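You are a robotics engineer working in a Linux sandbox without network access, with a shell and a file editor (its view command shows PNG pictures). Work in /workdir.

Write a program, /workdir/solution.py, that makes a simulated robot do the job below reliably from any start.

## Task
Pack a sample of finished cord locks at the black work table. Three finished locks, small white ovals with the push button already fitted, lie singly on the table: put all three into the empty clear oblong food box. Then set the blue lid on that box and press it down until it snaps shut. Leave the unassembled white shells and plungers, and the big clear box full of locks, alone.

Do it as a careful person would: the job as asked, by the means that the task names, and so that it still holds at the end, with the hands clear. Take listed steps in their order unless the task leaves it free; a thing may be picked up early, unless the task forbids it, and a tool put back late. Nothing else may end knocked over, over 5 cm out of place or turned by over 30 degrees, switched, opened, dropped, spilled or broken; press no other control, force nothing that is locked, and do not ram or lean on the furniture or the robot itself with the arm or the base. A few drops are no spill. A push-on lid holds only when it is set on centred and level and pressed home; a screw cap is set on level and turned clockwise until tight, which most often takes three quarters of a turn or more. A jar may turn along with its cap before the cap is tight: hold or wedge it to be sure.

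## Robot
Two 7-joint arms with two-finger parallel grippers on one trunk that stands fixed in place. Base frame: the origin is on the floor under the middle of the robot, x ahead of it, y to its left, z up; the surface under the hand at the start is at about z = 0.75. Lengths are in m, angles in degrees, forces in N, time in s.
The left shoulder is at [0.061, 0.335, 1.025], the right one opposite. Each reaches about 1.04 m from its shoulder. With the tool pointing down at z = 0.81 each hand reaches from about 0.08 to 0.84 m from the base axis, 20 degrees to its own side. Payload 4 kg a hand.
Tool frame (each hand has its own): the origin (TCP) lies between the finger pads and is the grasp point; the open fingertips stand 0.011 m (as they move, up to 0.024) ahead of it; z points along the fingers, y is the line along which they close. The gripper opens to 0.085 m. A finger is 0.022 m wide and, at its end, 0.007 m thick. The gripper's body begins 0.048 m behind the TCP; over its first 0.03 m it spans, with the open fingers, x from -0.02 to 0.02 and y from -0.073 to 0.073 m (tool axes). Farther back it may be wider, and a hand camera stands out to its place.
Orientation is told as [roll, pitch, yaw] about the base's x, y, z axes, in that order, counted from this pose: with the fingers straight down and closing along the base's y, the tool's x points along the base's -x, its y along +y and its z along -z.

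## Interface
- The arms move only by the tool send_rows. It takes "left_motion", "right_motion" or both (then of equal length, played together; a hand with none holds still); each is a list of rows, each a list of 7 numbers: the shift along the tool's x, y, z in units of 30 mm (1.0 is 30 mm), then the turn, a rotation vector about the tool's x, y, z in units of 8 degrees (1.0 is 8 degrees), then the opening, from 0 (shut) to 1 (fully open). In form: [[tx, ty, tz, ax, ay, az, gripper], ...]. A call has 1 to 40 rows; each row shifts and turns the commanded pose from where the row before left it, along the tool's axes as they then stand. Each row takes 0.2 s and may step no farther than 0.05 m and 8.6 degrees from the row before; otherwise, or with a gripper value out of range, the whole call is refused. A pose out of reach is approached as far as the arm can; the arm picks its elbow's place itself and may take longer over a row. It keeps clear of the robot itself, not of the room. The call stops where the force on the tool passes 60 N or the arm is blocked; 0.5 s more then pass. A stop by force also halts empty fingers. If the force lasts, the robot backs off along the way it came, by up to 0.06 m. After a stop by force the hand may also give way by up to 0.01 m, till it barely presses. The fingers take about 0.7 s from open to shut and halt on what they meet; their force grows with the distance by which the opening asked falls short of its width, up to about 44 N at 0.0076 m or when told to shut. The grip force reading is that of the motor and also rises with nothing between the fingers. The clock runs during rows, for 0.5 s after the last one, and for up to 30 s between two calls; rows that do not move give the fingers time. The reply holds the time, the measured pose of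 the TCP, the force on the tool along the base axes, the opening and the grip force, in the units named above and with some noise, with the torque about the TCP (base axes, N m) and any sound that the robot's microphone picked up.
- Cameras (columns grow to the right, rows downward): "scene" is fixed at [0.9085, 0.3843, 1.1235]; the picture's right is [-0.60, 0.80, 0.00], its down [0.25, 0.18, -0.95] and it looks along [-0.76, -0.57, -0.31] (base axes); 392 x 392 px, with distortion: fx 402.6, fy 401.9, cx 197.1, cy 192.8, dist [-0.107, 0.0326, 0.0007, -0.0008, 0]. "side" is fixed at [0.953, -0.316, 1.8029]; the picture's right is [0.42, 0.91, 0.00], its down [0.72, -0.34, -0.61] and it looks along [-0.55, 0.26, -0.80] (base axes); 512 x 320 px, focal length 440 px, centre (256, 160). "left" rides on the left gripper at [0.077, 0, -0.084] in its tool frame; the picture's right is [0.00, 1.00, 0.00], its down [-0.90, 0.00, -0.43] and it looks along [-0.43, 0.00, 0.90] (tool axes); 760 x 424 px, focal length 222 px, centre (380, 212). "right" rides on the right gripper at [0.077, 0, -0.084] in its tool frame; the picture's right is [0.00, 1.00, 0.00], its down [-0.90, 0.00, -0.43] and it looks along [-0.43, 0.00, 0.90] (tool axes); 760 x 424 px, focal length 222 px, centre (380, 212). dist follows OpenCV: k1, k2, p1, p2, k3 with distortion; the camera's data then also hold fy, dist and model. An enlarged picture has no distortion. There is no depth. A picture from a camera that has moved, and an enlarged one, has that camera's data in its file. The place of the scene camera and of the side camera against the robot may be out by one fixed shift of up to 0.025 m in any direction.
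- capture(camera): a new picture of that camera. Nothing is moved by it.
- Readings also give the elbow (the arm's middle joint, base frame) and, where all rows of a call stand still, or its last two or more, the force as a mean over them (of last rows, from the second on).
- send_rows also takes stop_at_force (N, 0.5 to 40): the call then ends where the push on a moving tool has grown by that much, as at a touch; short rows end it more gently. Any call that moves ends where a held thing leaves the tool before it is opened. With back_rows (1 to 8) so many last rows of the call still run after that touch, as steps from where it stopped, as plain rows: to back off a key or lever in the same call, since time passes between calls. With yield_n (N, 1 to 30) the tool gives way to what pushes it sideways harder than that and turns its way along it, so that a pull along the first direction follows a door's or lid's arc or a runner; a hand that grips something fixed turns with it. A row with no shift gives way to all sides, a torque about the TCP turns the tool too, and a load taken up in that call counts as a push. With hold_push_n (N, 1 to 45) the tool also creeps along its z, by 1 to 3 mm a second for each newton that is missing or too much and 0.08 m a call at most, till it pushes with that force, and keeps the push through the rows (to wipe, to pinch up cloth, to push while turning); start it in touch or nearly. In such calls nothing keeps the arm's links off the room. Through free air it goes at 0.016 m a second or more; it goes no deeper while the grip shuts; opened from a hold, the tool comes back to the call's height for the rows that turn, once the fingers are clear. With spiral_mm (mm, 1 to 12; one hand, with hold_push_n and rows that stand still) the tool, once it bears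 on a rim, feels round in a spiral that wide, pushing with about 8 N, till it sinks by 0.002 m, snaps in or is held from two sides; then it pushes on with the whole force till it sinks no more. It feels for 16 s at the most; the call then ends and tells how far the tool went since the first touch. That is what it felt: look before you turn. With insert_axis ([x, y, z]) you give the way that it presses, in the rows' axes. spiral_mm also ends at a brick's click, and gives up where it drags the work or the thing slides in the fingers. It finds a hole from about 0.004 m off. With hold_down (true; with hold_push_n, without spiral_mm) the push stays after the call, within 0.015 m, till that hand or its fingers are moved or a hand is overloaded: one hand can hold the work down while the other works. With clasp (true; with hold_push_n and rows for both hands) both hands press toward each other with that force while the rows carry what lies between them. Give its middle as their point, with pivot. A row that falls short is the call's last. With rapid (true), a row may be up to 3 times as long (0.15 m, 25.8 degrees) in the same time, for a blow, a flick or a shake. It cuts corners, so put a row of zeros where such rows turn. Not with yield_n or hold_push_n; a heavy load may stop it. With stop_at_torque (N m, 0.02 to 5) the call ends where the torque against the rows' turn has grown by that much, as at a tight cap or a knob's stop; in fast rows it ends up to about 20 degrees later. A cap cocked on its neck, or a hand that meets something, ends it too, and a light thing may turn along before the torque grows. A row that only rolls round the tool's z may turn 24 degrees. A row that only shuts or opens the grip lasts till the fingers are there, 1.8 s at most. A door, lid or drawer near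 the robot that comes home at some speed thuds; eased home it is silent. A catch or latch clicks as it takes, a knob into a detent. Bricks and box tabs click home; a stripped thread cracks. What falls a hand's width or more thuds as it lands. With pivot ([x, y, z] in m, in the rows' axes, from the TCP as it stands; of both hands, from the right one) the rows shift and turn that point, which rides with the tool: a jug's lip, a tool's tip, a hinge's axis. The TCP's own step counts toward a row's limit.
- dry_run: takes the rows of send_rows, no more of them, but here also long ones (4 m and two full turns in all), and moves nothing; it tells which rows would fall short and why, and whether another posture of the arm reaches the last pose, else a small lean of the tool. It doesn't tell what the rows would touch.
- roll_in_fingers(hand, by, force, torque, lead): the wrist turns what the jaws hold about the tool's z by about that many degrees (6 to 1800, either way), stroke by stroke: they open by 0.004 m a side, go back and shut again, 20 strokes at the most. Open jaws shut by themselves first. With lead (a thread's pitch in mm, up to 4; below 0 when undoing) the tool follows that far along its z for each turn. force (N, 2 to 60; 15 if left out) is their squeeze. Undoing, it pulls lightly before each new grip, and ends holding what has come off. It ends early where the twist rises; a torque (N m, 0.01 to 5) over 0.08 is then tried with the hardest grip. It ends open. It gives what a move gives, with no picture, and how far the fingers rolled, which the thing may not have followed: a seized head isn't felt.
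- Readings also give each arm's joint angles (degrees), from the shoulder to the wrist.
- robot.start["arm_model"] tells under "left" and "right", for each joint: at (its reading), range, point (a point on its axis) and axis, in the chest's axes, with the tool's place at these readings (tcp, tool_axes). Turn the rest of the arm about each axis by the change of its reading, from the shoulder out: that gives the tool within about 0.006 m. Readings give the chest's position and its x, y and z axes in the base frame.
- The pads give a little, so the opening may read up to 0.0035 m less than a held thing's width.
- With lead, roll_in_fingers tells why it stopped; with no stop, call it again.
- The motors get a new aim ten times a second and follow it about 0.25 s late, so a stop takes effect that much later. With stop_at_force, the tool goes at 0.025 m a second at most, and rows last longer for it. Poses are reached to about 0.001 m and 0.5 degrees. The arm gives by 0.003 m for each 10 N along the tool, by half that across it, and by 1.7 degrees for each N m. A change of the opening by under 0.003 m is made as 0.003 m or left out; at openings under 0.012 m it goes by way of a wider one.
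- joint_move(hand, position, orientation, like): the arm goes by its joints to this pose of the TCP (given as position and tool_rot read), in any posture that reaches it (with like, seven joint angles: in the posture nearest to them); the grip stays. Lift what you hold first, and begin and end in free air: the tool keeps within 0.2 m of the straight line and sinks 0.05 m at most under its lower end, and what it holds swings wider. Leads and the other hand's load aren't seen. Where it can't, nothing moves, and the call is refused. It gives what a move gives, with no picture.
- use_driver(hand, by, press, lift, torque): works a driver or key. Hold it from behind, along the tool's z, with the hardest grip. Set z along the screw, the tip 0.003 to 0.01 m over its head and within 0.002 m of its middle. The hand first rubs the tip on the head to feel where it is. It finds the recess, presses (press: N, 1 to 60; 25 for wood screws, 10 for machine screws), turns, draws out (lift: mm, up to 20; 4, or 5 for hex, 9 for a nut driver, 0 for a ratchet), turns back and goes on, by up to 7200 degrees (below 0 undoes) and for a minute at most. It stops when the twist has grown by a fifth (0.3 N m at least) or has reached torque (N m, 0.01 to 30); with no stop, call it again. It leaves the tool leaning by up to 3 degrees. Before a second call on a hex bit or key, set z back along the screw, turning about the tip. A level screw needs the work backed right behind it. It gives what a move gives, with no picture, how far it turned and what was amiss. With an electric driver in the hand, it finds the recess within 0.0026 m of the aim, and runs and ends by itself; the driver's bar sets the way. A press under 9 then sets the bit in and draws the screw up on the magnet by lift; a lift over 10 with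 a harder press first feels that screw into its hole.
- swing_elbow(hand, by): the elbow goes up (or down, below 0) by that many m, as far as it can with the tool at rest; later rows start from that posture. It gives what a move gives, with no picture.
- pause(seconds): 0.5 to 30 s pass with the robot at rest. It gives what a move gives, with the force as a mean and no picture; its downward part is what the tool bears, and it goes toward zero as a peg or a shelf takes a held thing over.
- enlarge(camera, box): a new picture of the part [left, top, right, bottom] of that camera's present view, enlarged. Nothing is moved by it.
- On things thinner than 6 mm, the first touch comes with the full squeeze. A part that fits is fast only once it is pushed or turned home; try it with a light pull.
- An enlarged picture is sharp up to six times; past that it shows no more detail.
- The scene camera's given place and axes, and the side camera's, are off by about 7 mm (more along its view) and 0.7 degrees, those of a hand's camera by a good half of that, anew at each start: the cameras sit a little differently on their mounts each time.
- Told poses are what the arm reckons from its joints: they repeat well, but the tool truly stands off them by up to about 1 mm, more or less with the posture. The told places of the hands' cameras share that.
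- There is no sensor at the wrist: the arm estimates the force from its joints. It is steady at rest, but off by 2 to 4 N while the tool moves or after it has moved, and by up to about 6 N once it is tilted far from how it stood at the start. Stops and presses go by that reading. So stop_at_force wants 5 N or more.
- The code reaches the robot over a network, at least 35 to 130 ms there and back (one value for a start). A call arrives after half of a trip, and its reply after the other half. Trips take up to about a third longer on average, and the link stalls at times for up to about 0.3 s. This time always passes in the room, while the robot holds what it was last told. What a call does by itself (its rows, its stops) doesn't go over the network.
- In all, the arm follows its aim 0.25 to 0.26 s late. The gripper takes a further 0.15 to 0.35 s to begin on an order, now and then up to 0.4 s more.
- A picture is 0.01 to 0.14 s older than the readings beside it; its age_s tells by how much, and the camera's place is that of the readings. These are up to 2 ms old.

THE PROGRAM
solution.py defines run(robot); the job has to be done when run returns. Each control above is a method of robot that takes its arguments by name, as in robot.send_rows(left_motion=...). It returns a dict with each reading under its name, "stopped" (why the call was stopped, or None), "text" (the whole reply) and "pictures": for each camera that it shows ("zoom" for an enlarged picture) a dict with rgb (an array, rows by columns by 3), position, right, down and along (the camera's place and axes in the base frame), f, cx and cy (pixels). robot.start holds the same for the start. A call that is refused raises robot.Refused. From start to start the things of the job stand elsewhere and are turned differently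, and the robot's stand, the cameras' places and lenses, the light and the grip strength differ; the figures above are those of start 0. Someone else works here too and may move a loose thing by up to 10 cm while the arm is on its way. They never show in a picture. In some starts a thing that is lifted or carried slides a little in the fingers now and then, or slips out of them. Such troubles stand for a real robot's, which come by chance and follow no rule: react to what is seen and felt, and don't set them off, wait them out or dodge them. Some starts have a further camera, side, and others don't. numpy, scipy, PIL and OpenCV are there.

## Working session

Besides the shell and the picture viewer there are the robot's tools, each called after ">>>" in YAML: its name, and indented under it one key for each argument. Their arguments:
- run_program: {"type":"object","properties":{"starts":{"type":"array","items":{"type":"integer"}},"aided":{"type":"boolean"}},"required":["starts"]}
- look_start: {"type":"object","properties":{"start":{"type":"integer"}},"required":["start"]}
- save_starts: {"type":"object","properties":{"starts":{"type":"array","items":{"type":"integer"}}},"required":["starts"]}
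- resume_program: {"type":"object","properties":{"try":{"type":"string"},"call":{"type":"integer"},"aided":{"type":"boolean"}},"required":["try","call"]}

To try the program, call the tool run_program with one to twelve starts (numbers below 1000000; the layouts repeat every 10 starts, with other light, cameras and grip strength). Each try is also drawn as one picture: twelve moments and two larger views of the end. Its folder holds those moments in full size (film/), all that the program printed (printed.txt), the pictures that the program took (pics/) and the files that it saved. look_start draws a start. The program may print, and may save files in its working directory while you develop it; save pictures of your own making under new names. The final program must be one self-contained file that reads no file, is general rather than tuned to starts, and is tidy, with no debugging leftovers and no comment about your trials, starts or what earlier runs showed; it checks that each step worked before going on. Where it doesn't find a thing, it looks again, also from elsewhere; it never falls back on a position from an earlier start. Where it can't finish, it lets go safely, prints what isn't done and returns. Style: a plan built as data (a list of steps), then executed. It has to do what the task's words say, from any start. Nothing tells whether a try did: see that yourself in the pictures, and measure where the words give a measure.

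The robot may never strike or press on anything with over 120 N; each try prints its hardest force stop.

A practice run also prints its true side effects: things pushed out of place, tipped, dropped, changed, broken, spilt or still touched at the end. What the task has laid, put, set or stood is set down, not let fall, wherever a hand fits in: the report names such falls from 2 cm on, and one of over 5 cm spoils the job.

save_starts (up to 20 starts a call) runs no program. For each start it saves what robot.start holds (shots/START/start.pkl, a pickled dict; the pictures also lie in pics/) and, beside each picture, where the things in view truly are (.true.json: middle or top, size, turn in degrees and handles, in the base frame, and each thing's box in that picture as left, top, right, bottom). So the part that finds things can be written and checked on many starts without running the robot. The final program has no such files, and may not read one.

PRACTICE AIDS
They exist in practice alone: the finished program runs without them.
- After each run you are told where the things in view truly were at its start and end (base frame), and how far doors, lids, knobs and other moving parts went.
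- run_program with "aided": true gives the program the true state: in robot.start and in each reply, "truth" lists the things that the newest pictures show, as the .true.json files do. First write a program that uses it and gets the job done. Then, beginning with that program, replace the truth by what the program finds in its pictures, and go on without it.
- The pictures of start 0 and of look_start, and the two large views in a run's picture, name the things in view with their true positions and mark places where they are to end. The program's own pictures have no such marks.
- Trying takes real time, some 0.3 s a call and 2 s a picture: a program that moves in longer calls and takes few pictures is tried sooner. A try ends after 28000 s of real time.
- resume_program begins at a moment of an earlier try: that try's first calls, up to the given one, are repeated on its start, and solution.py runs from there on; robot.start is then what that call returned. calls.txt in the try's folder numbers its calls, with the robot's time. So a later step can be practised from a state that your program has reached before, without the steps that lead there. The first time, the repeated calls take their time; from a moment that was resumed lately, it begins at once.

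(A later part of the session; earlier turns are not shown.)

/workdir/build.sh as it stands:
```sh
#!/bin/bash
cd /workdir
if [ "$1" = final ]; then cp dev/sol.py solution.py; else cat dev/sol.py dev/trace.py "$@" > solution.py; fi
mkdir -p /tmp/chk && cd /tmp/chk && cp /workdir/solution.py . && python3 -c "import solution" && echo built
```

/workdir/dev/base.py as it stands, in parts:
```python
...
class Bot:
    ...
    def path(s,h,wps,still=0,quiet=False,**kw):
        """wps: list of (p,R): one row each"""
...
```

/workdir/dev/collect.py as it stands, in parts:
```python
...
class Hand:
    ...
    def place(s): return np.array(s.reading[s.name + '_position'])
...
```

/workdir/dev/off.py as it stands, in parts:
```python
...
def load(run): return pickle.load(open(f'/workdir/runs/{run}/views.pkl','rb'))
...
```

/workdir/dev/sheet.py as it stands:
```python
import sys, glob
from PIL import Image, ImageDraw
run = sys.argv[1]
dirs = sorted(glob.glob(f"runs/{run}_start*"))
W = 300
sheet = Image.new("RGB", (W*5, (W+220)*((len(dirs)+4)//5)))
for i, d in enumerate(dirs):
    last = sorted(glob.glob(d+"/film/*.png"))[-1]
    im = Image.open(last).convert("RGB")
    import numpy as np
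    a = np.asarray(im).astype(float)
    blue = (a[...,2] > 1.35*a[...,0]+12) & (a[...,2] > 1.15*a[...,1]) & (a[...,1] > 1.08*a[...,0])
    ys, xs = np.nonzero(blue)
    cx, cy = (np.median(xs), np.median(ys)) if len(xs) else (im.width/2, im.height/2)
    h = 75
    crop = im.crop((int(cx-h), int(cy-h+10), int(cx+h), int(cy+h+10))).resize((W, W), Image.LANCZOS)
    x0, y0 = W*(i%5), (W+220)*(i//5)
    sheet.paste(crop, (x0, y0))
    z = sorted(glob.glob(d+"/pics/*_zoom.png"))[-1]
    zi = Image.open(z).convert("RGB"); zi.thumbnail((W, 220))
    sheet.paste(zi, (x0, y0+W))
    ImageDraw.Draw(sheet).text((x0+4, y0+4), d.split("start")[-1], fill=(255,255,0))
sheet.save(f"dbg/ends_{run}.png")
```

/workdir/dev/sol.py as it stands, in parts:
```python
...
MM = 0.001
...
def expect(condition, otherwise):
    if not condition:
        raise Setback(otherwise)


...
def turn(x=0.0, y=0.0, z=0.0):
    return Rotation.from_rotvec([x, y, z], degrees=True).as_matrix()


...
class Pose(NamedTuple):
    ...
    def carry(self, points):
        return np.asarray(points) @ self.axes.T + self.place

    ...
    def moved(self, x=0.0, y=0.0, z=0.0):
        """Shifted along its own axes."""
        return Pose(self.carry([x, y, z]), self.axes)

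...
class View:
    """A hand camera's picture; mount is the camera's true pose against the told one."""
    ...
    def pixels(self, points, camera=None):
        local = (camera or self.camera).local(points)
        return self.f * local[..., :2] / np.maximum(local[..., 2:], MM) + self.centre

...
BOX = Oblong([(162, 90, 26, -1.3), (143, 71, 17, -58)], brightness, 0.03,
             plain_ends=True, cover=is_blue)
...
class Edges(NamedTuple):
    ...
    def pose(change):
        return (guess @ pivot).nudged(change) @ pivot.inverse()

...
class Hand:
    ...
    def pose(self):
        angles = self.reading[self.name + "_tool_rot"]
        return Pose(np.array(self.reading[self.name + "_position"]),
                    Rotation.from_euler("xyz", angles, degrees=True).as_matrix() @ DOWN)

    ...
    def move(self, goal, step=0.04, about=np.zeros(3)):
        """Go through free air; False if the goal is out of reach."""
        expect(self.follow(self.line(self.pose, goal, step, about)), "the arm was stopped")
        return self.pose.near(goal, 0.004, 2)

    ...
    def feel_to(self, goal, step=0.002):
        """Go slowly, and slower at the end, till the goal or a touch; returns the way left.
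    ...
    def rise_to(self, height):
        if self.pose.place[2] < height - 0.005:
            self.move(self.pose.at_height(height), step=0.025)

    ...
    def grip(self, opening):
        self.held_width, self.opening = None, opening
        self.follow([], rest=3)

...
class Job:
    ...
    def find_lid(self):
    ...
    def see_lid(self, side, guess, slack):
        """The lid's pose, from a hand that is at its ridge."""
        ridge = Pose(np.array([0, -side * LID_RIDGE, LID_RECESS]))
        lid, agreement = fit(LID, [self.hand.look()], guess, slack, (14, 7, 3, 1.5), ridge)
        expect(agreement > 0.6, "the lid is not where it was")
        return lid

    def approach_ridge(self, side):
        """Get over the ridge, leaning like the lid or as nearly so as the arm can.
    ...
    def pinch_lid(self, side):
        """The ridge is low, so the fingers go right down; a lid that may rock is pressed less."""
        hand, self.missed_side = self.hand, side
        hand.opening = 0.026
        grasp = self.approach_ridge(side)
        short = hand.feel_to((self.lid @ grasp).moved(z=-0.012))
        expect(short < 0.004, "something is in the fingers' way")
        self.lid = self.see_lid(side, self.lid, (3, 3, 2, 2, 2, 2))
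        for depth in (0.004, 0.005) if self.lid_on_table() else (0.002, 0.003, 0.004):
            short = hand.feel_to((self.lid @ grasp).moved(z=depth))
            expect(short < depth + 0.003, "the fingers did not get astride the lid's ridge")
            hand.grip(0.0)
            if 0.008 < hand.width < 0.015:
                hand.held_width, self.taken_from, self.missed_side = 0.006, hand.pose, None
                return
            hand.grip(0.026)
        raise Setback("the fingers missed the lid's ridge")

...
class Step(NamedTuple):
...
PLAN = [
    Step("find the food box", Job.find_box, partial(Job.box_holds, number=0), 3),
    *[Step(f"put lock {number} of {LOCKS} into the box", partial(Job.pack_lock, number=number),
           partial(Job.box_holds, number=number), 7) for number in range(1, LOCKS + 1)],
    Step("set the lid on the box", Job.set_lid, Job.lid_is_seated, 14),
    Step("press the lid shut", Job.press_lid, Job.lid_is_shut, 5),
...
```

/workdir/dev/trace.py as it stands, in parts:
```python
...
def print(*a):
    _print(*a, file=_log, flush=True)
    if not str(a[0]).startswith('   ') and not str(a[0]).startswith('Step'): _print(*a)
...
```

```bash
cd /workdir && python3 - <<'EOF'
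s = open("dev/sol.py").read()
old = '''            expect(short < depth + 0.003, "the fingers did not get astride the lid's ridge")
            hand.grip(0.0)
'''
new = '''            expect(short < depth + 0.003, "the fingers did not get astride the lid's ridge")
            if hand.reading["stopped"]:     # the stop has eased the push that keeps the tips down
                hand.move(hand.pose.moved(z=1.5 * MM))
            hand.grip(0.0)
'''
assert s.count(old) == 1
open("dev/sol.py", "w").write(s.replace(old, new))
EOF
cat > dev/pinchtest.py <<'EOF'

# ======== dev: pinch after a provoked force stop, with and without the renewed push
_VERBOSE = False
def _pinch_trials(job):
    out = []
    job.find_lid()
    for k in range(10):
        hand, side, push = job.hand, (1, 1, -1, -1)[k % 4], k % 2
        hand.opening = 0.026
        grasp = job.approach_ridge(side)
        hand.feel_to((job.lid @ grasp).moved(z=-0.012))
        job.lid = job.see_lid(side, job.lid, (3, 3, 2, 2, 2, 2))
        hand.feel_to((job.lid @ grasp).moved(z=0.009))
        stopped = bool(hand.reading["stopped"])
        if push: hand.move(hand.pose.moved(z=1.5 * MM))
        hand.grip(0.0)
        out.append((push, int(stopped), round(hand.width, 4), round(hand.pose.place[2], 4), hand.reading[hand.name + "_wrist_force"][2]))
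        hand.grip(0.026)
        hand.rise_to(job.travel_height)
        job.find_lid()
    for p in (0, 1): print("push", p, [o[1:] for o in out if o[0] == p])
PLAN[1:] = [Step("pinch trials", _pinch_trials, lambda j: True, 1)]
EOF
./build.sh dev/pinchtest.py; awk 'length>100' dev/sol.py | wc -l
```

```text
built
0
```

>>> run_program:
  starts: [148,149,147]
  aided: true

```text
start 148: the program ran to its end; ended at 249 s after 145 calls; force stops 0; side effects: none; picture: runs/073_start148/film.png
truly, at the start (base frame, m): finished cord lock middle [0.63, 0.08, 0.754], turned 90.0 degrees; lidded box middle [0.508, -0.061, 0.78], turned 166.0 degrees; finished cord lock middle [0.49, -0.18, 0.754], turned 90.0 degrees; finished cord lock middle [0.41, -0.16, 0.754], turned 90.0 degrees; lid middle [0.51, 0.171, 0.763], turned 90.0 degrees; cord lock button middle [0.637, 0.08, 0.754], slid to -0.0 (shut 0.0, open 0.004); cord lock button middle [0.417, -0.16, 0.754], slid to -0.0 (shut 0.0, open 0.004); cord lock button middle [0.497, -0.18, 0.754], slid to -0.0 (shut 0.0, open 0.004); bench scale tare button middle [0.634, -0.135, 0.769], slid to -0.0 (shut 0.0, open 0.002); work lamp middle [0.88, 0.061, 0.978], turned 0.0 degrees
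truly, at the end (base frame, m): finished cord lock middle [0.63, 0.08, 0.754], turned 90.0 degrees; lidded box middle [0.508, -0.061, 0.78], turned 166.0 degrees; finished cord lock middle [0.49, -0.18, 0.754], turned 90.0 degrees; finished cord lock middle [0.41, -0.16, 0.754], turned 90.0 degrees; cord lock button middle [0.417, -0.16, 0.754], slid to -0.0 (shut 0.0, open 0.004); cord lock button middle [0.497, -0.18, 0.754], slid to -0.0 (shut 0.0, open 0.004); lid middle [0.536, 0.168, 0.763], turned 88.0 degrees; spring stock bag middle [0.672, -0.395, 0.761]
truly, parts that move: cord lock button slides from 0 (shut) to 4 (open) mm: -0 at the start, -0 to -0 on the way, -0 at the end; bench scale tare button slides from 0 (shut) to 2 (open) mm: -0 at the start, -0 to -0 on the way, -0 at the end; work lamp switch slides from 0 (shut) to 2 (open) mm: -0 at the start, -0 to -0 on the way, -0 at the end
push 0 [(1, 0.012, np.float64(0.7922), 1.7), (1, 0.012, np.float64(0.7919), 3.0), (1, 0.012, np.float64(0.792), 3.6), (1, 0.012, np.float64(0.7922), 1.5), (1, 0.012, np.float64(0.7922), 1.7)]
push 1 [(1, 0.012, np.float64(0.7919), 4.2), (1, 0.012, np.float64(0.7919), 5.5), (1, 0.012, np.float64(0.792), 6.4), (1, 0.012, np.float64(0.7919), 5.1), (1, 0.012, np.float64(0.7919), 6.4)]
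Done: the locks are in the box and its lid has snapped shut.

start 149: the program ran to its end; ended at 236 s after 145 calls; force stops 0; side effects: none; picture: runs/073_start149/film.png
truly, at the start (base frame, m): finished cord lock middle [0.58, 0.13, 0.754], turned 90.0 degrees; lidded box middle [0.334, 0.009, 0.78], turned 25.0 degrees; finished cord lock middle [0.44, -0.13, 0.754], turned 90.0 degrees; finished cord lock middle [0.36, -0.11, 0.754], turned 90.0 degrees; cord lock button middle [0.447, -0.13, 0.754], slid to -0.0 (shut 0.0, open 0.004); cord lock button middle [0.367, -0.11, 0.754], slid to -0.0 (shut 0.0, open 0.004); bench scale tare button middle [0.584, -0.085, 0.769], slid to -0.0 (shut 0.0, open 0.002); lid middle [0.46, 0.22, 0.763], turned 90.0 degrees; parts scoop middle [0.648, -0.162, 0.771], turned 180.0 degrees; bench scale middle [0.67, -0.03, 0.759], turned -90.0 degrees; cord lock button middle [0.587, 0.13, 0.754], slid to -0.0 (shut 0.0, open 0.004); spring stock bag middle [0.622, -0.345, 0.761]
truly, at the end (base frame, m): finished cord lock middle [0.58, 0.13, 0.754], turned 90.0 degrees; lidded box middle [0.334, 0.009, 0.78], turned 25.0 degrees; finished cord lock middle [0.44, -0.13, 0.754], turned 90.0 degrees; finished cord lock middle [0.36, -0.11, 0.754], turned 90.0 degrees; lid middle [0.473, 0.219, 0.763], turned 91.0 degrees; shell stock bag middle [0.619, -0.452, 0.766]; spring stock bag middle [0.622, -0.345, 0.761]; scorched reject shell middle [0.565, -0.62, 0.754], turned 125.0 degrees; cord lock button middle [0.367, -0.11, 0.754], slid to -0.0 (shut 0.0, open 0.004); cord lock button middle [0.447, -0.13, 0.754], slid to -0.0 (shut 0.0, open 0.004); plastic tub middle [0.655, -0.55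, 0.793], turned 90.0 degrees
truly, parts that move: cord lock button slides from 0 (shut) to 4 (open) mm: -0 at the start, -0 to -0 on the way, -0 at the end; bench scale tare button slides from 0 (shut) to 2 (open) mm: -0 at the start, -0 to -0 on the way, -0 at the end; work lamp switch slides from 0 (shut) to 2 (open) mm: -0 at the start, -0 to -0 on the way, -0 at the end
push 0 [(1, 0.012, np.float64(0.7917), 2.7), (1, 0.012, np.float64(0.7919), 2.2), (1, 0.012, np.float64(0.7918), 3.7), (1, 0.012, np.float64(0.7921), 1.8), (1, 0.012, np.float64(0.7919), 0.9)]
push 1 [(1, 0.012, np.float64(0.7916), 6.2), (1, 0.012, np.float64(0.7917), 5.0), (1, 0.012, np.float64(0.7918), 5.6), (1, 0.012, np.float64(0.7915), 6.0), (1, 0.012, np.float64(0.7917), 5.9)]
Done: the locks are in the box and its lid has snapped shut.

start 147: the program ran to its end; ended at 242 s after 145 calls; force stops 0; side effects: none; picture: runs/073_start147/film.png
truly, at the start (base frame, m): finished cord lock middle [0.58, 0.08, 0.754], turned 90.0 degrees; lidded box middle [0.395, -0.053, 0.78], turned -170.0 degrees; finished cord lock middle [0.44, -0.18, 0.754], turned 90.0 degrees; finished cord lock middle [0.36, -0.16, 0.754], turned 90.0 degrees; lid middle [0.46, 0.17, 0.763], turned 90.0 degrees; cord lock button middle [0.447, -0.18, 0.754], slid to -0.0 (shut 0.0, open 0.004); cord lock button middle [0.367, -0.16, 0.754], slid to -0.0 (shut 0.0, open 0.004); cord lock button middle [0.587, 0.08, 0.754], slid to -0.0 (shut 0.0, open 0.004); bench scale tare button middle [0.584, -0.135, 0.769], slid to -0.0 (shut 0.0, open 0.002); parts scoop middle [0.648, -0.212, 0.771], turned 180.0 degrees; bench scale middle [0.67, -0.08, 0.759], turned -90.0 degrees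; spring stock bag middle [0.622, -0.395, 0.761]
truly, at the end (base frame, m): finished cord lock middle [0.58, 0.08, 0.754], turned 90.0 degrees; lidded box middle [0.395, -0.053, 0.78], turned -170.0 degrees; finished cord lock middle [0.44, -0.18, 0.754], turned 90.0 degrees; finished cord lock middle [0.36, -0.16, 0.754], turned 90.0 degrees; cord lock button middle [0.367, -0.16, 0.754], slid to -0.0 (shut 0.0, open 0.004); cord lock button middle [0.447, -0.18, 0.754], slid to -0.0 (shut 0.0, open 0.004); lid middle [0.46, 0.166, 0.763], turned 85.0 degrees; spring stock bag middle [0.622, -0.395, 0.761]; shell stock bag middle [0.619, -0.502, 0.766]
truly, parts that move: cord lock button slides from 0 (shut) to 4 (open) mm: -0 at the start, -0 to -0 on the way, -0 at the end; bench scale tare button slides from 0 (shut) to 2 (open) mm: -0 at the start, -0 to -0 on the way, -0 at the end; work lamp switch slides from 0 (shut) to 2 (open) mm: -0 at the start, -0 to -0 on the way, -0 at the end
push 0 [(1, 0.0, np.float64(0.794), 6.9), (1, 0.0121, np.float64(0.7923), 3.6), (1, 0.0121, np.float64(0.7922), 3.1), (1, 0.0121, np.float64(0.7923), 4.2), (1, 0.0121, np.float64(0.7918), 2.1)]
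push 1 [(1, 0.0121, np.float64(0.7918), 6.2), (1, 0.0121, np.float64(0.7922), 6.2), (1, 0.0121, np.float64(0.792), 5.8), (1, 0.0121, np.float64(0.792), 5.9), (1, 0.0121, np.float64(0.7917), 5.4)]
Done: the locks are in the box and its lid has snapped shut.
```

```bash
cd /workdir && ./build.sh final && cmp dev/sol.py solution.py && cp dev/sol.py dev/sol_v8.py
```

```text
built
```

>>> run_program:
  starts: [150,151,152,153,154,155,156,157,158,159]

```text
start 150: the program ran to its end; ended at 240 s after 102 calls; force stops 0; side effects: none; picture: runs/074_start150/film.png
truly, at the start (base frame, m): finished cord lock middle [0.58, 0.03, 0.754], turned 90.0 degrees; lidded box middle [0.381, -0.09, 0.78], turned -170.0 degrees; finished cord lock middle [0.44, -0.23, 0.754], turned 90.0 degrees; finished cord lock middle [0.36, -0.21, 0.754], turned 90.0 degrees; lid middle [0.46, 0.12, 0.763], turned 90.0 degrees; cord lock button middle [0.587, 0.03, 0.754], slid to -0.0 (shut 0.0, open 0.004); spring stock bag middle [0.622, -0.445, 0.761]; cord lock button middle [0.447, -0.23, 0.754], slid to -0.0 (shut 0.0, open 0.004); parts scoop middle [0.648, -0.262, 0.771], turned 180.0 degrees; shell stock bag middle [0.619, -0.552, 0.766]; bench scale tare button middle [0.584, -0.185, 0.769], slid to -0.0 (shut 0.0, open 0.002); cord lock button middle [0.367, -0.21, 0.754], slid to -0.0 (shut 0.0, open 0.004); clear cup middle [0.755, -0.465, 0.785], turned 90.0 degrees; plastic tub middle [0.655, -0.65, 0.793], turned 90.0 degrees; bench scale middle [0.67, -0.13, 0.759], turned -90.0 degrees; work lamp middle [0.83, 0.011, 0.978], turned 0.0 degrees
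truly, at the end (base frame, m): finished cord lock middle [0.408, -0.096, 0.758], turned -171.0 degrees; lidded box middle [0.386, -0.084, 0.78], turned -171.0 degrees; finished cord lock middle [0.402, -0.065, 0.758], turned 10.0 degrees; finished cord lock middle [0.37, -0.102, 0.758], turned 9.0 degrees; spring stock bag middle [0.622, -0.445, 0.761]; lid middle [0.386, -0.084, 0.809], turned 10.0 degrees; shell stock bag middle [0.619, -0.552, 0.766]; cord lock button middle [0.371, -0.108, 0.758], slid to -0.0 (shut 0.0, open 0.004); bench scale tare button middle [0.584, -0.185, 0.769], slid to -0.0 (shut 0.0, open 0.002); cord lock button middle [0.407, -0.089, 0.758], slid to -0.0 (shut 0.0, open 0.004)
truly, parts that move: cord lock button slides from 0 (shut) to 4 (open) mm: -0 at the start, -0 to -0 on the way, -0 at the end; bench scale tare button slides from 0 (shut) to 2 (open) mm: -0 at the start, -0 to -0 on the way, -0 at the end; work lamp switch slides from 0 (shut) to 2 (open) mm: -0 at the start, -0 to -0 on the way, -0 at the end
Step: find the food box.
Step: put lock 1 of 3 into the box.
Step: put lock 2 of 3 into the box.
Step: put lock 3 of 3 into the box.
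Step: set the lid on the box.
Step: press the lid shut.
Step: see that the box is still in its place.
Done: the locks are in the box and its lid has snapped shut.

start 151: the program ran to its end; ended at 214 s after 100 calls; force stops 0; side effects: none; picture: runs/074_start151/film.png
truly, at the start (base frame, m): finished cord lock middle [0.58, 0.08, 0.754], turned 90.0 degrees; lidded box middle [0.461, -0.016, 0.78], turned -81.0 degrees; finished cord lock middle [0.44, -0.18, 0.754], turned 90.0 degrees; finished cord lock middle [0.36, -0.16, 0.754], turned 90.0 degrees; bench scale tare button middle [0.584, -0.135, 0.769], slid to -0.0 (shut 0.0, open 0.002); cord lock button middle [0.447, -0.18, 0.754], slid to -0.0 (shut 0.0, open 0.004); parts scoop middle [0.648, -0.212, 0.771], turned 180.0 degrees; cord lock button middle [0.367, -0.16, 0.754], slid to -0.0 (shut 0.0, open 0.004); lid middle [0.46, 0.17, 0.763], turned 90.0 degrees; bench scale middle [0.67, -0.08, 0.759], turned -90.0 degrees; spring stock bag middle [0.622, -0.395, 0.761]; purple cord bag middle [0.826, -0.267, 0.785]; long lilac cord middle [0.826, -0.264, 0.782]; long lilac cord middle [0.824, -0.267, 0.778]; long lilac cord middle [0.827, -0.268, 0.781]; long lilac cord middle [0.826, -0.265, 0.776]
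truly, at the end (base frame, m): finished cord lock middle [0.443, -0.027, 0.758], turned 99.0 degrees; lidded box middle [0.454, -0.007, 0.78], turned -82.0 degrees; finished cord lock middle [0.438, 0.011, 0.758], turned -81.0 degrees; finished cord lock middle [0.474, -0.025, 0.758], turned -81.0 degrees; spring stock bag middle [0.622, -0.395, 0.761]; shell stock bag middle [0.619, -0.502, 0.766]
truly, parts that move: bench scale tare button slides from 0 (shut) to 2 (open) mm: -0 at the start, -0 to -0 on the way, -0 at the end; cord lock button slides from 0 (shut) to 4 (open) mm: -0 at the start, -0 to -0 on the way, -0 at the end; work lamp switch slides from 0 (shut) to 2 (open) mm: -0 at the start, -0 to -0 on the way, -0 at the end
Step: find the food box.
Step: put lock 1 of 3 into the box.
Step: put lock 2 of 3 into the box.
Step: put lock 3 of 3 into the box.
Step: set the lid on the box.
Step: press the lid shut.
Step: see that the box is still in its place.
Done: the locks are in the box and its lid has snapped shut.

start 152: the program ran to its end; ended at 224 s after 100 calls; force stops 0; side effects: none; picture: runs/074_start152/film.png
truly, at the start (base frame, m): finished cord lock middle [0.63, 0.13, 0.754], turned 90.0 degrees; lidded box middle [0.498, -0.001, 0.78], turned -92.0 degrees; finished cord lock middle [0.49, -0.13, 0.754], turned 90.0 degrees; finished cord lock middle [0.41, -0.11, 0.754], turned 90.0 degrees; cord lock button middle [0.497, -0.13, 0.754], slid to -0.0 (shut 0.0, open 0.004); cord lock button middle [0.417, -0.11, 0.754], slid to -0.0 (shut 0.0, open 0.004); bench scale tare button middle [0.634, -0.085, 0.769], slid to -0.0 (shut 0.0, open 0.002); lid middle [0.51, 0.22, 0.763], turned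 90.0 degrees; parts scoop middle [0.698, -0.162, 0.771], turned 180.0 degrees; spring stock bag middle [0.672, -0.345, 0.761]; bench scale middle [0.72, -0.03, 0.759], turned -90.0 degrees; cord lock button middle [0.637, 0.13, 0.754], slid to -0.0 (shut 0.0, open 0.004); shell stock bag middle [0.669, -0.452, 0.766]; clear cup middle [0.805, -0.365, 0.785], turned 90.0 degrees; purple cord bag middle [0.876, -0.217, 0.785]
truly, at the end (base frame, m): finished cord lock middle [0.51, 0.029, 0.758], turned -92.0 degrees; lidded box middle [0.494, 0.01, 0.78], turned -92.0 degrees; finished cord lock middle [0.479, 0.031, 0.758], turned 90.0 degrees; finished cord lock middle [0.507, -0.011, 0.758], turned 89.0 degrees; shell stock bag middle [0.669, -0.452, 0.766]
truly, parts that move: cord lock button slides from 0 (shut) to 4 (open) mm: -0 at the start, -0 to -0 on the way, -0 at the end; bench scale tare button slides from 0 (shut) to 2 (open) mm: -0 at the start, -0 to -0 on the way, -0 at the end; work lamp switch slides from 0 (shut) to 2 (open) mm: -0 at the start, -0 to -0 on the way, -0 at the end
Step: find the food box.
Step: put lock 1 of 3 into the box.
Step: put lock 2 of 3 into the box.
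Step: put lock 3 of 3 into the box.
Step: set the lid on the box.
Step: press the lid shut.
Step: see that the box is still in its place.
Done: the locks are in the box and its lid has snapped shut.

start 153: the program ran to its end; ended at 224 s after 100 calls; force stops 0; side effects: none; picture: runs/074_start153/film.png
truly, at the start (base frame, m): finished cord lock middle [0.63, 0.08, 0.754], turned 90.0 degrees; lidded box middle [0.541, -0.047, 0.78], turned -95.0 degrees; finished cord lock middle [0.49, -0.18, 0.754], turned 90.0 degrees; finished cord lock middle [0.41, -0.16, 0.754], turned 90.0 degrees; cord lock button middle [0.497, -0.18, 0.754], slid to -0.0 (shut 0.0, open 0.004); cord lock button middle [0.417, -0.16, 0.754], slid to -0.0 (shut 0.0, open 0.004); bench scale tare button middle [0.634, -0.135, 0.769], slid to -0.0 (shut 0.0, open 0.002); lid middle [0.51, 0.171, 0.763], turned 90.0 degrees; parts scoop middle [0.698, -0.212, 0.771], turned -180.0 degrees; spring stock bag middle [0.672, -0.395, 0.761]; bench scale middle [0.72, -0.08, 0.759], turned -90.0 degrees; cord lock button middle [0.637, 0.08, 0.754], slid to -0.0 (shut 0.0, open 0.004); shell stock bag middle [0.669, -0.501, 0.766]; clear cup middle [0.805, -0.415, 0.785], turned 90.0 degrees
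truly, at the end (base frame, m): finished cord lock middle [0.552, -0.021, 0.758], turned -101.0 degrees; lidded box middle [0.537, -0.041, 0.78], turned -95.0 degrees; finished cord lock middle [0.524, -0.02, 0.758], turned 85.0 degrees; finished cord lock middle [0.549, -0.06, 0.758], turned 88.0 degrees; spring stock bag middle [0.672, -0.395, 0.761]
truly, parts that move: cord lock button slides from 0 (shut) to 4 (open) mm: -0 at the start, -0 to -0 on the way, -0 at the end; bench scale tare button slides from 0 (shut) to 2 (open) mm: -0 at the start, -0 to -0 on the way, -0 at the end; work lamp switch slides from 0 (shut) to 2 (open) mm: -0 at the start, -0 to -0 on the way, -0 at the end
Step: find the food box.
Step: put lock 1 of 3 into the box.
Step: put lock 2 of 3 into the box.
Step: put lock 3 of 3 into the box.
Step: set the lid on the box.
Step: press the lid shut.
Step: see that the box is still in its place.
Done: the locks are in the box and its lid has snapped shut.

start 154: the program ran to its end; ended at 212 s after 101 calls; force stops 0; side effects: none; picture: runs/074_start154/film.png
truly, at the start (base frame, m): finished cord lock middle [0.58, 0.08, 0.754], turned 90.0 degrees; lidded box middle [0.423, -0.042, 0.78], turned 165.0 degrees; finished cord lock middle [0.44, -0.18, 0.754], turned 90.0 degrees; finished cord lock middle [0.36, -0.16, 0.754], turned 90.0 degrees; lid middle [0.46, 0.171, 0.763], turned 90.0 degrees; cord lock button middle [0.447, -0.18, 0.754], slid to -0.0 (shut 0.0, open 0.004); bench scale tare button middle [0.584, -0.135, 0.769], slid to -0.0 (shut 0.0, open 0.002); cord lock button middle [0.587, 0.08, 0.754], slid to -0.0 (shut 0.0, open 0.004); cord lock button middle [0.367, -0.16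, 0.754], slid to -0.0 (shut 0.0, open 0.004); parts scoop middle [0.648, -0.212, 0.771], turned -180.0 degrees; spring stock bag middle [0.622, -0.395, 0.761]; work lamp middle [0.83, 0.061, 0.978], turned 0.0 degrees; bench scale middle [0.67, -0.08, 0.759], turned -90.0 degrees; shell stock bag middle [0.619, -0.501, 0.766]; clear cup middle [0.755, -0.415, 0.785], turned 90.0 degrees; purple cord bag middle [0.826, -0.267, 0.785]
truly, at the end (base frame, m): finished cord lock middle [0.428, -0.068, 0.758], turned 168.0 degrees; lidded box middle [0.413, -0.047, 0.78], turned 166.0 degrees; finished cord lock middle [0.391, -0.057, 0.758], turned -10.0 degrees; finished cord lock middle [0.437, -0.036, 0.758], turned -7.0 degrees; spring stock bag middle [0.622, -0.395, 0.761]; shell stock bag middle [0.619, -0.501, 0.766]; lid middle [0.413, -0.047, 0.809], turned 166.0 degrees
truly, parts that move: cord lock button slides from 0 (shut) to 4 (open) mm: -0 at the start, -0 to -0 on the way, -0 at the end; bench scale tare button slides from 0 (shut) to 2 (open) mm: -0 at the start, -0 to -0 on the way, -0 at the end; work lamp switch slides from 0 (shut) to 2 (open) mm: -0 at the start, -0 to -0 on the way, -0 at the end
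Step: find the food box.
Step: put lock 1 of 3 into the box.
Step: put lock 2 of 3 into the box.
Step: put lock 3 of 3 into the box.
Step: set the lid on the box.
Step: press the lid shut.
Step: see that the box is still in its place.
Done: the locks are in the box and its lid has snapped shut.

start 155: the program ran to its end; ended at 214 s after 100 calls; force stops 0; side effects: none; picture: runs/074_start155/film.png
truly, at the start (base frame, m): finished cord lock middle [0.63, 0.08, 0.754], turned 90.0 degrees; lidded box middle [0.485, -0.029, 0.78], turned 170.0 degrees; finished cord lock middle [0.49, -0.18, 0.754], turned 90.0 degrees; finished cord lock middle [0.41, -0.16, 0.754], turned 90.0 degrees; cord lock button middle [0.497, -0.18, 0.754], slid to -0.0 (shut 0.0, open 0.004); cord lock button middle [0.417, -0.16, 0.754], slid to -0.0 (shut 0.0, open 0.004); lid middle [0.51, 0.171, 0.763], turned 90.0 degrees; bench scale tare button middle [0.634, -0.135, 0.769], slid to -0.0 (shut 0.0, open 0.002); parts scoop middle [0.698, -0.212, 0.771], turned -180.0 degrees; spring stock bag middle [0.672, -0.395, 0.761]; bench scale middle [0.72, -0.08, 0.759], turned -90.0 degrees; cord lock button middle [0.637, 0.08, 0.754], slid to -0.0 (shut 0.0, open 0.004); shell stock bag middle [0.669, -0.501, 0.766]; clear cup middle [0.805, -0.415, 0.785], turned 90.0 degrees
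truly, at the end (base frame, m): finished cord lock middle [0.488, -0.053, 0.758], turned 159.0 degrees; lidded box middle [0.471, -0.033, 0.78], turned 169.0 degrees; finished cord lock middle [0.45, -0.044, 0.758], turned -11.0 degrees; finished cord lock middle [0.494, -0.022, 0.758], turned -12.0 degrees; spring stock bag middle [0.672, -0.395, 0.761]
truly, parts that move: cord lock button slides from 0 (shut) to 4 (open) mm: -0 at the start, -0 to -0 on the way, -0 at the end; bench scale tare button slides from 0 (shut) to 2 (open) mm: -0 at the start, -0 to -0 on the way, -0 at the end; work lamp switch slides from 0 (shut) to 2 (open) mm: -0 at the start, -0 to -0 on the way, -0 at the end
Step: find the food box.
Step: put lock 1 of 3 into the box.
Step: put lock 2 of 3 into the box.
Step: put lock 3 of 3 into the box.
Step: set the lid on the box.
Step: press the lid shut.
Step: see that the box is still in its place.
Done: the locks are in the box and its lid has snapped shut.

start 156: the program ran to its end; ended at 203 s after 100 calls; force stops 0; side effects: none; picture: runs/074_start156/film.png
truly, at the start (base frame, m): finished cord lock middle [0.63, 0.08, 0.754], turned 90.0 degrees; lidded box middle [0.446, -0.041, 0.78], turned -46.0 degrees; finished cord lock middle [0.49, -0.18, 0.754], turned 90.0 degrees; finished cord lock middle [0.41, -0.16, 0.754], turned 90.0 degrees; cord lock button middle [0.497, -0.18, 0.754], slid to -0.0 (shut 0.0, open 0.004); cord lock button middle [0.417, -0.16, 0.754], slid to -0.0 (shut 0.0, open 0.004); bench scale tare button middle [0.634, -0.135, 0.769], slid to -0.0 (shut 0.0, open 0.002); parts scoop middle [0.698, -0.212, 0.771], turned -180.0 degrees; lid middle [0.51, 0.171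, 0.763], turned 90.0 degrees; spring stock bag middle [0.672, -0.395, 0.761]; bench scale middle [0.72, -0.08, 0.759], turned -90.0 degrees; shell stock bag middle [0.669, -0.501, 0.766]; cord lock button middle [0.637, 0.08, 0.754], slid to -0.0 (shut 0.0, open 0.004); clear cup middle [0.805, -0.415, 0.785], turned 90.0 degrees
truly, at the end (base frame, m): finished cord lock middle [0.438, -0.063, 0.758], turned 134.0 degrees; lidded box middle [0.435, -0.039, 0.78], turned -47.0 degrees; finished cord lock middle [0.412, -0.034, 0.758], turned -47.0 degrees; finished cord lock middle [0.458, -0.043, 0.758], turned -47.0 degrees; spring stock bag middle [0.672, -0.395, 0.761]
truly, parts that move: cord lock button slides from 0 (shut) to 4 (open) mm: -0 at the start, -0 to -0 on the way, -0 at the end; bench scale tare button slides from 0 (shut) to 2 (open) mm: -0 at the start, -0 to -0 on the way, -0 at the end; work lamp switch slides from 0 (shut) to 2 (open) mm: -0 at the start, -0 to -0 on the way, -0 at the end
Step: find the food box.
Step: put lock 1 of 3 into the box.
Step: put lock 2 of 3 into the box.
Step: put lock 3 of 3 into the box.
Step: set the lid on the box.
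Step: press the lid shut.
Step: see that the box is still in its place.
Done: the locks are in the box and its lid has snapped shut.

start 157: the program ran to its end; ended at 224 s after 101 calls; force stops 0; side effects: none; picture: runs/074_start157/film.png
truly, at the start (base frame, m): finished cord lock middle [0.58, 0.08, 0.754], turned 90.0 degrees; lidded box middle [0.395, -0.053, 0.78], turned -170.0 degrees; finished cord lock middle [0.44, -0.18, 0.754], turned 90.0 degrees; finished cord lock middle [0.36, -0.16, 0.754], turned 90.0 degrees; lid middle [0.46, 0.17, 0.763], turned 90.0 degrees; cord lock button middle [0.587, 0.08, 0.754], slid to -0.0 (shut 0.0, open 0.004); cord lock button middle [0.447, -0.18, 0.754], slid to -0.0 (shut 0.0, open 0.004); cord lock button middle [0.367, -0.16, 0.754], slid to -0.0 (shut 0.0, open 0.004); work lamp middle [0.83, 0.061, 0.978], turned 0.0 degrees; bench scale tare button middle [0.584, -0.135, 0.769], slid to -0.0 (shut 0.0, open 0.002); bench scale middle [0.67, -0.08, 0.759], turned -90.0 degrees; parts scoop middle [0.648, -0.212, 0.771], turned 180.0 degrees; spring stock bag middle [0.622, -0.395, 0.761]
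truly, at the end (base frame, m): finished cord lock middle [0.388, -0.035, 0.758], turned -170.0 degrees; lidded box middle [0.409, -0.045, 0.78], turned -170.0 degrees; finished cord lock middle [0.393, -0.063, 0.758], turned 10.0 degrees; finished cord lock middle [0.426, -0.029, 0.758], turned 10.0 degrees; spring stock bag middle [0.622, -0.395, 0.761]; shell stock bag middle [0.619, -0.502, 0.766]
truly, parts that move: cord lock button slides from 0 (shut) to 4 (open) mm: -0 at the start, -0 to -0 on the way, -0 at the end; bench scale tare button slides from 0 (shut) to 2 (open) mm: -0 at the start, -0 to -0 on the way, -0 at the end; work lamp switch slides from 0 (shut) to 2 (open) mm: -0 at the start, -0 to -0 on the way, -0 at the end
Step: find the food box.
Step: put lock 1 of 3 into the box.
Step: put lock 2 of 3 into the box.
Step: put lock 3 of 3 into the box.
Step: set the lid on the box.
Step: press the lid shut.
Step: see that the box is still in its place.
Done: the locks are in the box and its lid has snapped shut.

start 158: the program ran to its end; ended at 223 s after 104 calls; force stops 0; side effects: none; picture: runs/074_start158/film.png
truly, at the start (base frame, m): finished cord lock middle [0.63, 0.08, 0.754], turned 90.0 degrees; lidded box middle [0.508, -0.061, 0.78], turned 166.0 degrees; finished cord lock middle [0.49, -0.18, 0.754], turned 90.0 degrees; finished cord lock middle [0.41, -0.16, 0.754], turned 90.0 degrees; lid middle [0.51, 0.171, 0.763], turned 90.0 degrees; cord lock button middle [0.637, 0.08, 0.754], slid to -0.0 (shut 0.0, open 0.004); cord lock button middle [0.417, -0.16, 0.754], slid to -0.0 (shut 0.0, open 0.004); cord lock button middle [0.497, -0.18, 0.754], slid to -0.0 (shut 0.0, open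 0.004); work lamp middle [0.88, 0.061, 0.978], turned 0.0 degrees; bench scale tare button middle [0.634, -0.135, 0.769], slid to -0.0 (shut 0.0, open 0.002); bench scale middle [0.72, -0.08, 0.759], turned -90.0 degrees
truly, at the end (base frame, m): finished cord lock middle [0.507, -0.017, 0.758], turned 167.0 degrees; lidded box middle [0.492, 0.001, 0.78], turned 168.0 degrees; finished cord lock middle [0.468, -0.007, 0.758], turned -9.0 degrees; finished cord lock middle [0.515, 0.012, 0.758], turned -4.0 degrees; spring stock bag middle [0.672, -0.395, 0.761]
truly, parts that move: cord lock button slides from 0 (shut) to 4 (open) mm: -0 at the start, -0 to -0 on the way, -0 at the end; bench scale tare button slides from 0 (shut) to 2 (open) mm: -0 at the start, -0 to -0 on the way, -0 at the end; work lamp switch slides from 0 (shut) to 2 (open) mm: -0 at the start, -0 to -0 on the way, -0 at the end
Step: find the food box.
Step: put lock 1 of 3 into the box.
Step: put lock 2 of 3 into the box.
Step: put lock 3 of 3 into the box.
Step: set the lid on the box.
Step: press the lid shut.
Step: see that the box is still in its place.
Done: the locks are in the box and its lid has snapped shut.

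start 159: the program ran to its end; ended at 216 s after 103 calls; force stops 0; side effects: none; picture: runs/074_start159/film.png
truly, at the start (base frame, m): finished cord lock middle [0.58, 0.13, 0.754], turned 90.0 degrees; lidded box middle [0.334, 0.009, 0.78], turned 25.0 degrees; finished cord lock middle [0.44, -0.13, 0.754], turned 90.0 degrees; finished cord lock middle [0.36, -0.11, 0.754], turned 90.0 degrees; cord lock button middle [0.447, -0.13, 0.754], slid to -0.0 (shut 0.0, open 0.004); bench scale tare button middle [0.584, -0.085, 0.769], slid to -0.0 (shut 0.0, open 0.002); spring stock bag middle [0.622, -0.345, 0.761]; parts scoop middle [0.648, -0.162, 0.771], turned -180.0 degrees; cord lock button middle [0.367, -0.11, 0.754], slid to -0.0 (shut 0.0, open 0.004); lid middle [0.46, 0.221, 0.763], turned 90.0 degrees; shell stock bag middle [0.619, -0.451, 0.766]; bench scale middle [0.67, -0.03, 0.759], turned -90.0 degrees; clear cup middle [0.755, -0.365, 0.785], turned 90.0 degrees; cord lock button middle [0.587, 0.13, 0.754], slid to -0.0 (shut 0.0, open 0.004); purple cord bag middle [0.826, -0.217, 0.785]; long lilac cord middle [0.824, -0.217, 0.778]
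truly, at the end (base frame, m): finished cord lock middle [0.361, 0.01, 0.758], turned -155.0 degrees; lidded box middle [0.337, 0.017, 0.78], turned 25.0 degrees; finished cord lock middle [0.348, 0.039, 0.758], turned 26.0 degrees; finished cord lock middle [0.324, -0.004, 0.758], turned 26.0 degrees; shell stock bag middle [0.619, -0.451, 0.766]; spring stock bag middle [0.622, -0.345, 0.761]; scorched reject shell middle [0.565, -0.62, 0.754], turned 125.0 degrees
truly, parts that move: cord lock button slides from 0 (shut) to 4 (open) mm: -0 at the start, -0 to -0 on the way, -0 at the end; bench scale tare button slides from 0 (shut) to 2 (open) mm: -0 at the start, -0 to -0 on the way, -0 at the end; work lamp switch slides from 0 (shut) to 2 (open) mm: -0 at the start, -0 to -0 on the way, -0 at the end
Step: find the food box.
Step: put lock 1 of 3 into the box.
Step: put lock 2 of 3 into the box.
Step: put lock 3 of 3 into the box.
Step: set the lid on the box.
Step: press the lid shut.
Step: see that the box is still in its place.
Done: the locks are in the box and its lid has snapped shut.
```

```bash
cd /workdir && python3 dev/sheet.py 074 && cat > dev/boxtrack.py <<'EOF'
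import sys, glob, json, numpy as np
from PIL import Image, ImageDraw
sys.path.insert(0, "dev"); import sol
d = sys.argv[1]; start = np.array([float(v) for v in sys.argv[2:4]] + [0.811])
print(" ".join(l.split()[0] + ":" + l.split()[1] + ":" + l.split()[3][:3] for l in list(open(d + "/calls.txt"))[:40]))
files = [f for f in sorted(glob.glob(d + "/pics/*.png")) if not f.split("/")[-1].startswith("000")][4:12]
sheet = Image.new("RGB", (1520, 440))
for i, f in enumerate(files):
    j = json.load(open(f[:-4] + ".json")); im = Image.open(f).convert("RGB")
    p = dict(j, rgb=np.asarray(im))
    try:
        v = sol.View(p, sol.ORIGIN, 0.085)
        ring = v.pixels(sol.Pose(start, sol.turn(z=float(sys.argv[4]))).carry(sol.BOX.rings[0]))
        dr = ImageDraw.Draw(im)
        for u, w in ring: dr.ellipse((u - 2, w - 2, u + 2, w + 2), fill=(0, 255, 0))
    except Exception as e: print(f, e, list(j))
    im.thumbnail((380, 220)); sheet.paste(im, (380 * (i % 4), 220 * (i // 4)))
    ImageDraw.Draw(sheet).text((380 * (i % 4) + 4, 220 * (i // 4) + 4), f.split("/")[-1], fill=(255, 255, 0))
sheet.save("dbg/boxtrack.png")
EOF
python3 dev/boxtrack.py runs/074_start158 0.508 -0.061 166
```

```text
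1:2.6:sen 2:4.4:sen 3:4.6:cap 4:13.4:sen 5:13.5:enl 6:17.4:sen 7:17.5:enl 8:20.2:sen 9:20.3:enl 10:24.0:sen 11:24.1:enl 12:30.2:sen 13:30.3:enl 14:38.0:sen 15:38.1:cap 16:42.3:sen 17:42.4:enl 18:45.1:sen 19:51.0:sen 20:52.8:sen 21:54.9:sen 22:58.7:sen 23:58.8:enl 24:61.3:sen 25:61.4:cap 26:63.4:sen 27:63.5:enl 28:64.8:sen 29:69.6:sen 30:71.3:sen 31:73.1:sen 32:74.8:sen 33:74.9:enl 34:79.9:sen 35:80.0:enl 36:82.7:sen 37:88.5:sen 38:90.3:sen 39:92.3:sen 40:96.2:sen
```

View /workdir/dbg/ends_074.png

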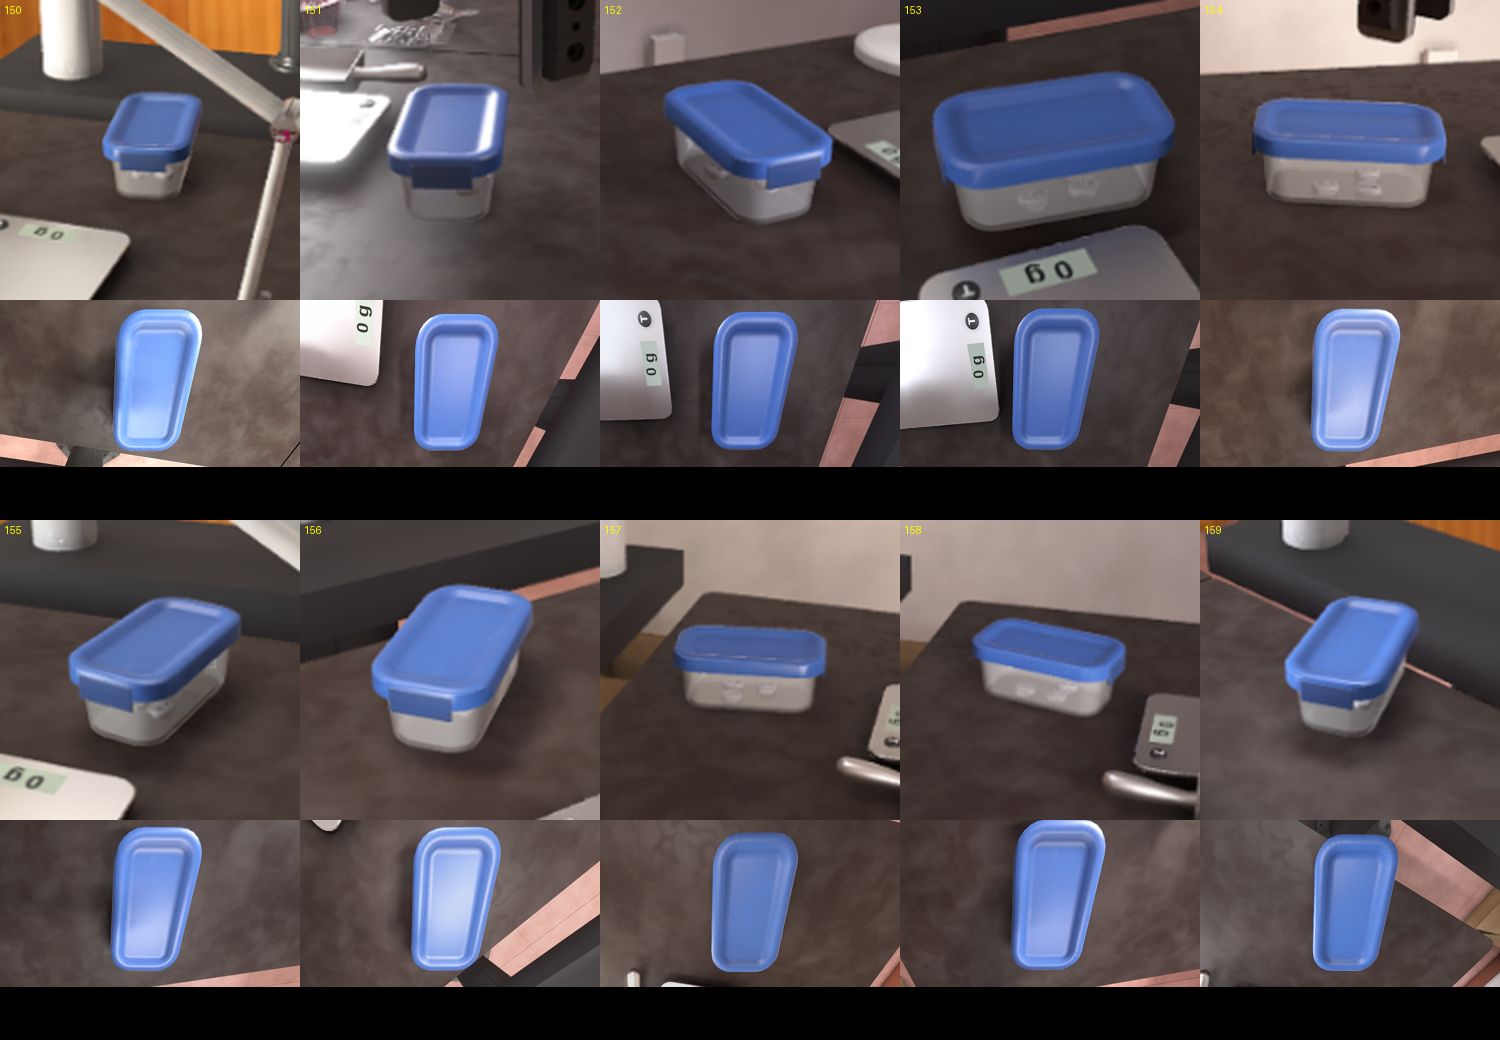

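View /workdir/dbg/boxtrack.png

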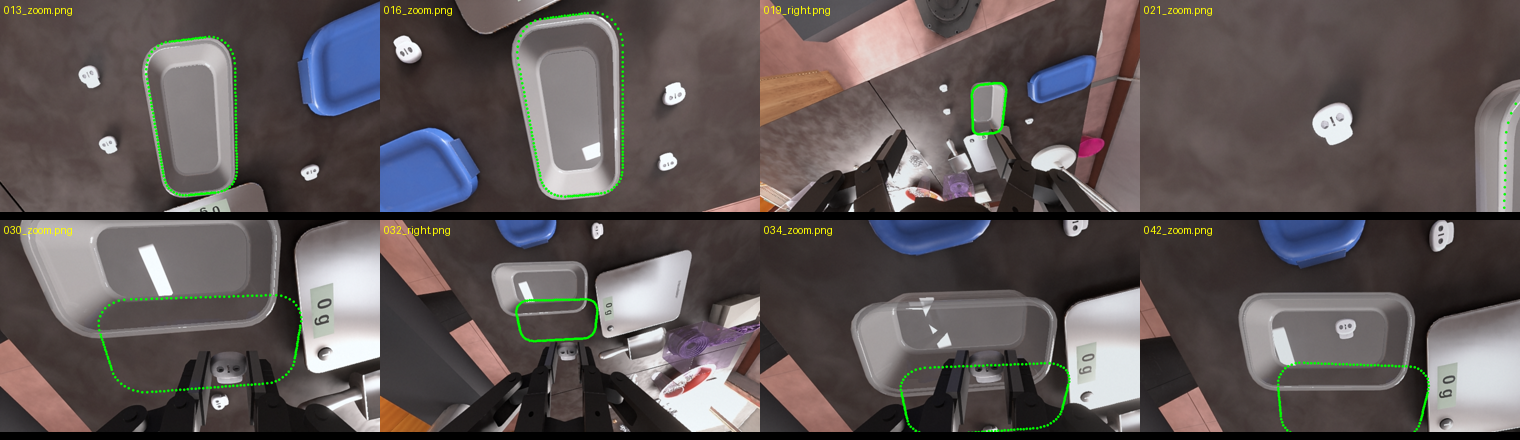

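```bash
cd /workdir && cmp solution.py runs/074_start159/solution.py && echo "same as the tried file"; grep -n -i -E "open\(|truth|pickle|imwrite|debug|trial|runs/|start [0-9]|todo" solution.py; grep -n "^import\|^from" solution.py; python3 -m pyflakes solution.py 2>/dev/null; awk 'length>100' solution.py | wc -l; grep -c Setback runs/074_start*/printed.txt
```

```text
same as the tried file
7:from contextlib import suppress
8:from functools import partial
9:from itertools import product
10:from typing import Callable, NamedTuple
12:import cv2
13:import numpy as np
14:from scipy.optimize import least_squares
15:from scipy.spatial.transform import Rotation
0
runs/074_start150/printed.txt:0
runs/074_start151/printed.txt:0
runs/074_start152/printed.txt:0
runs/074_start153/printed.txt:0
runs/074_start154/printed.txt:0
runs/074_start155/printed.txt:0
runs/074_start156/printed.txt:0
runs/074_start157/printed.txt:0
runs/074_start158/printed.txt:0
runs/074_start159/printed.txt:0
```

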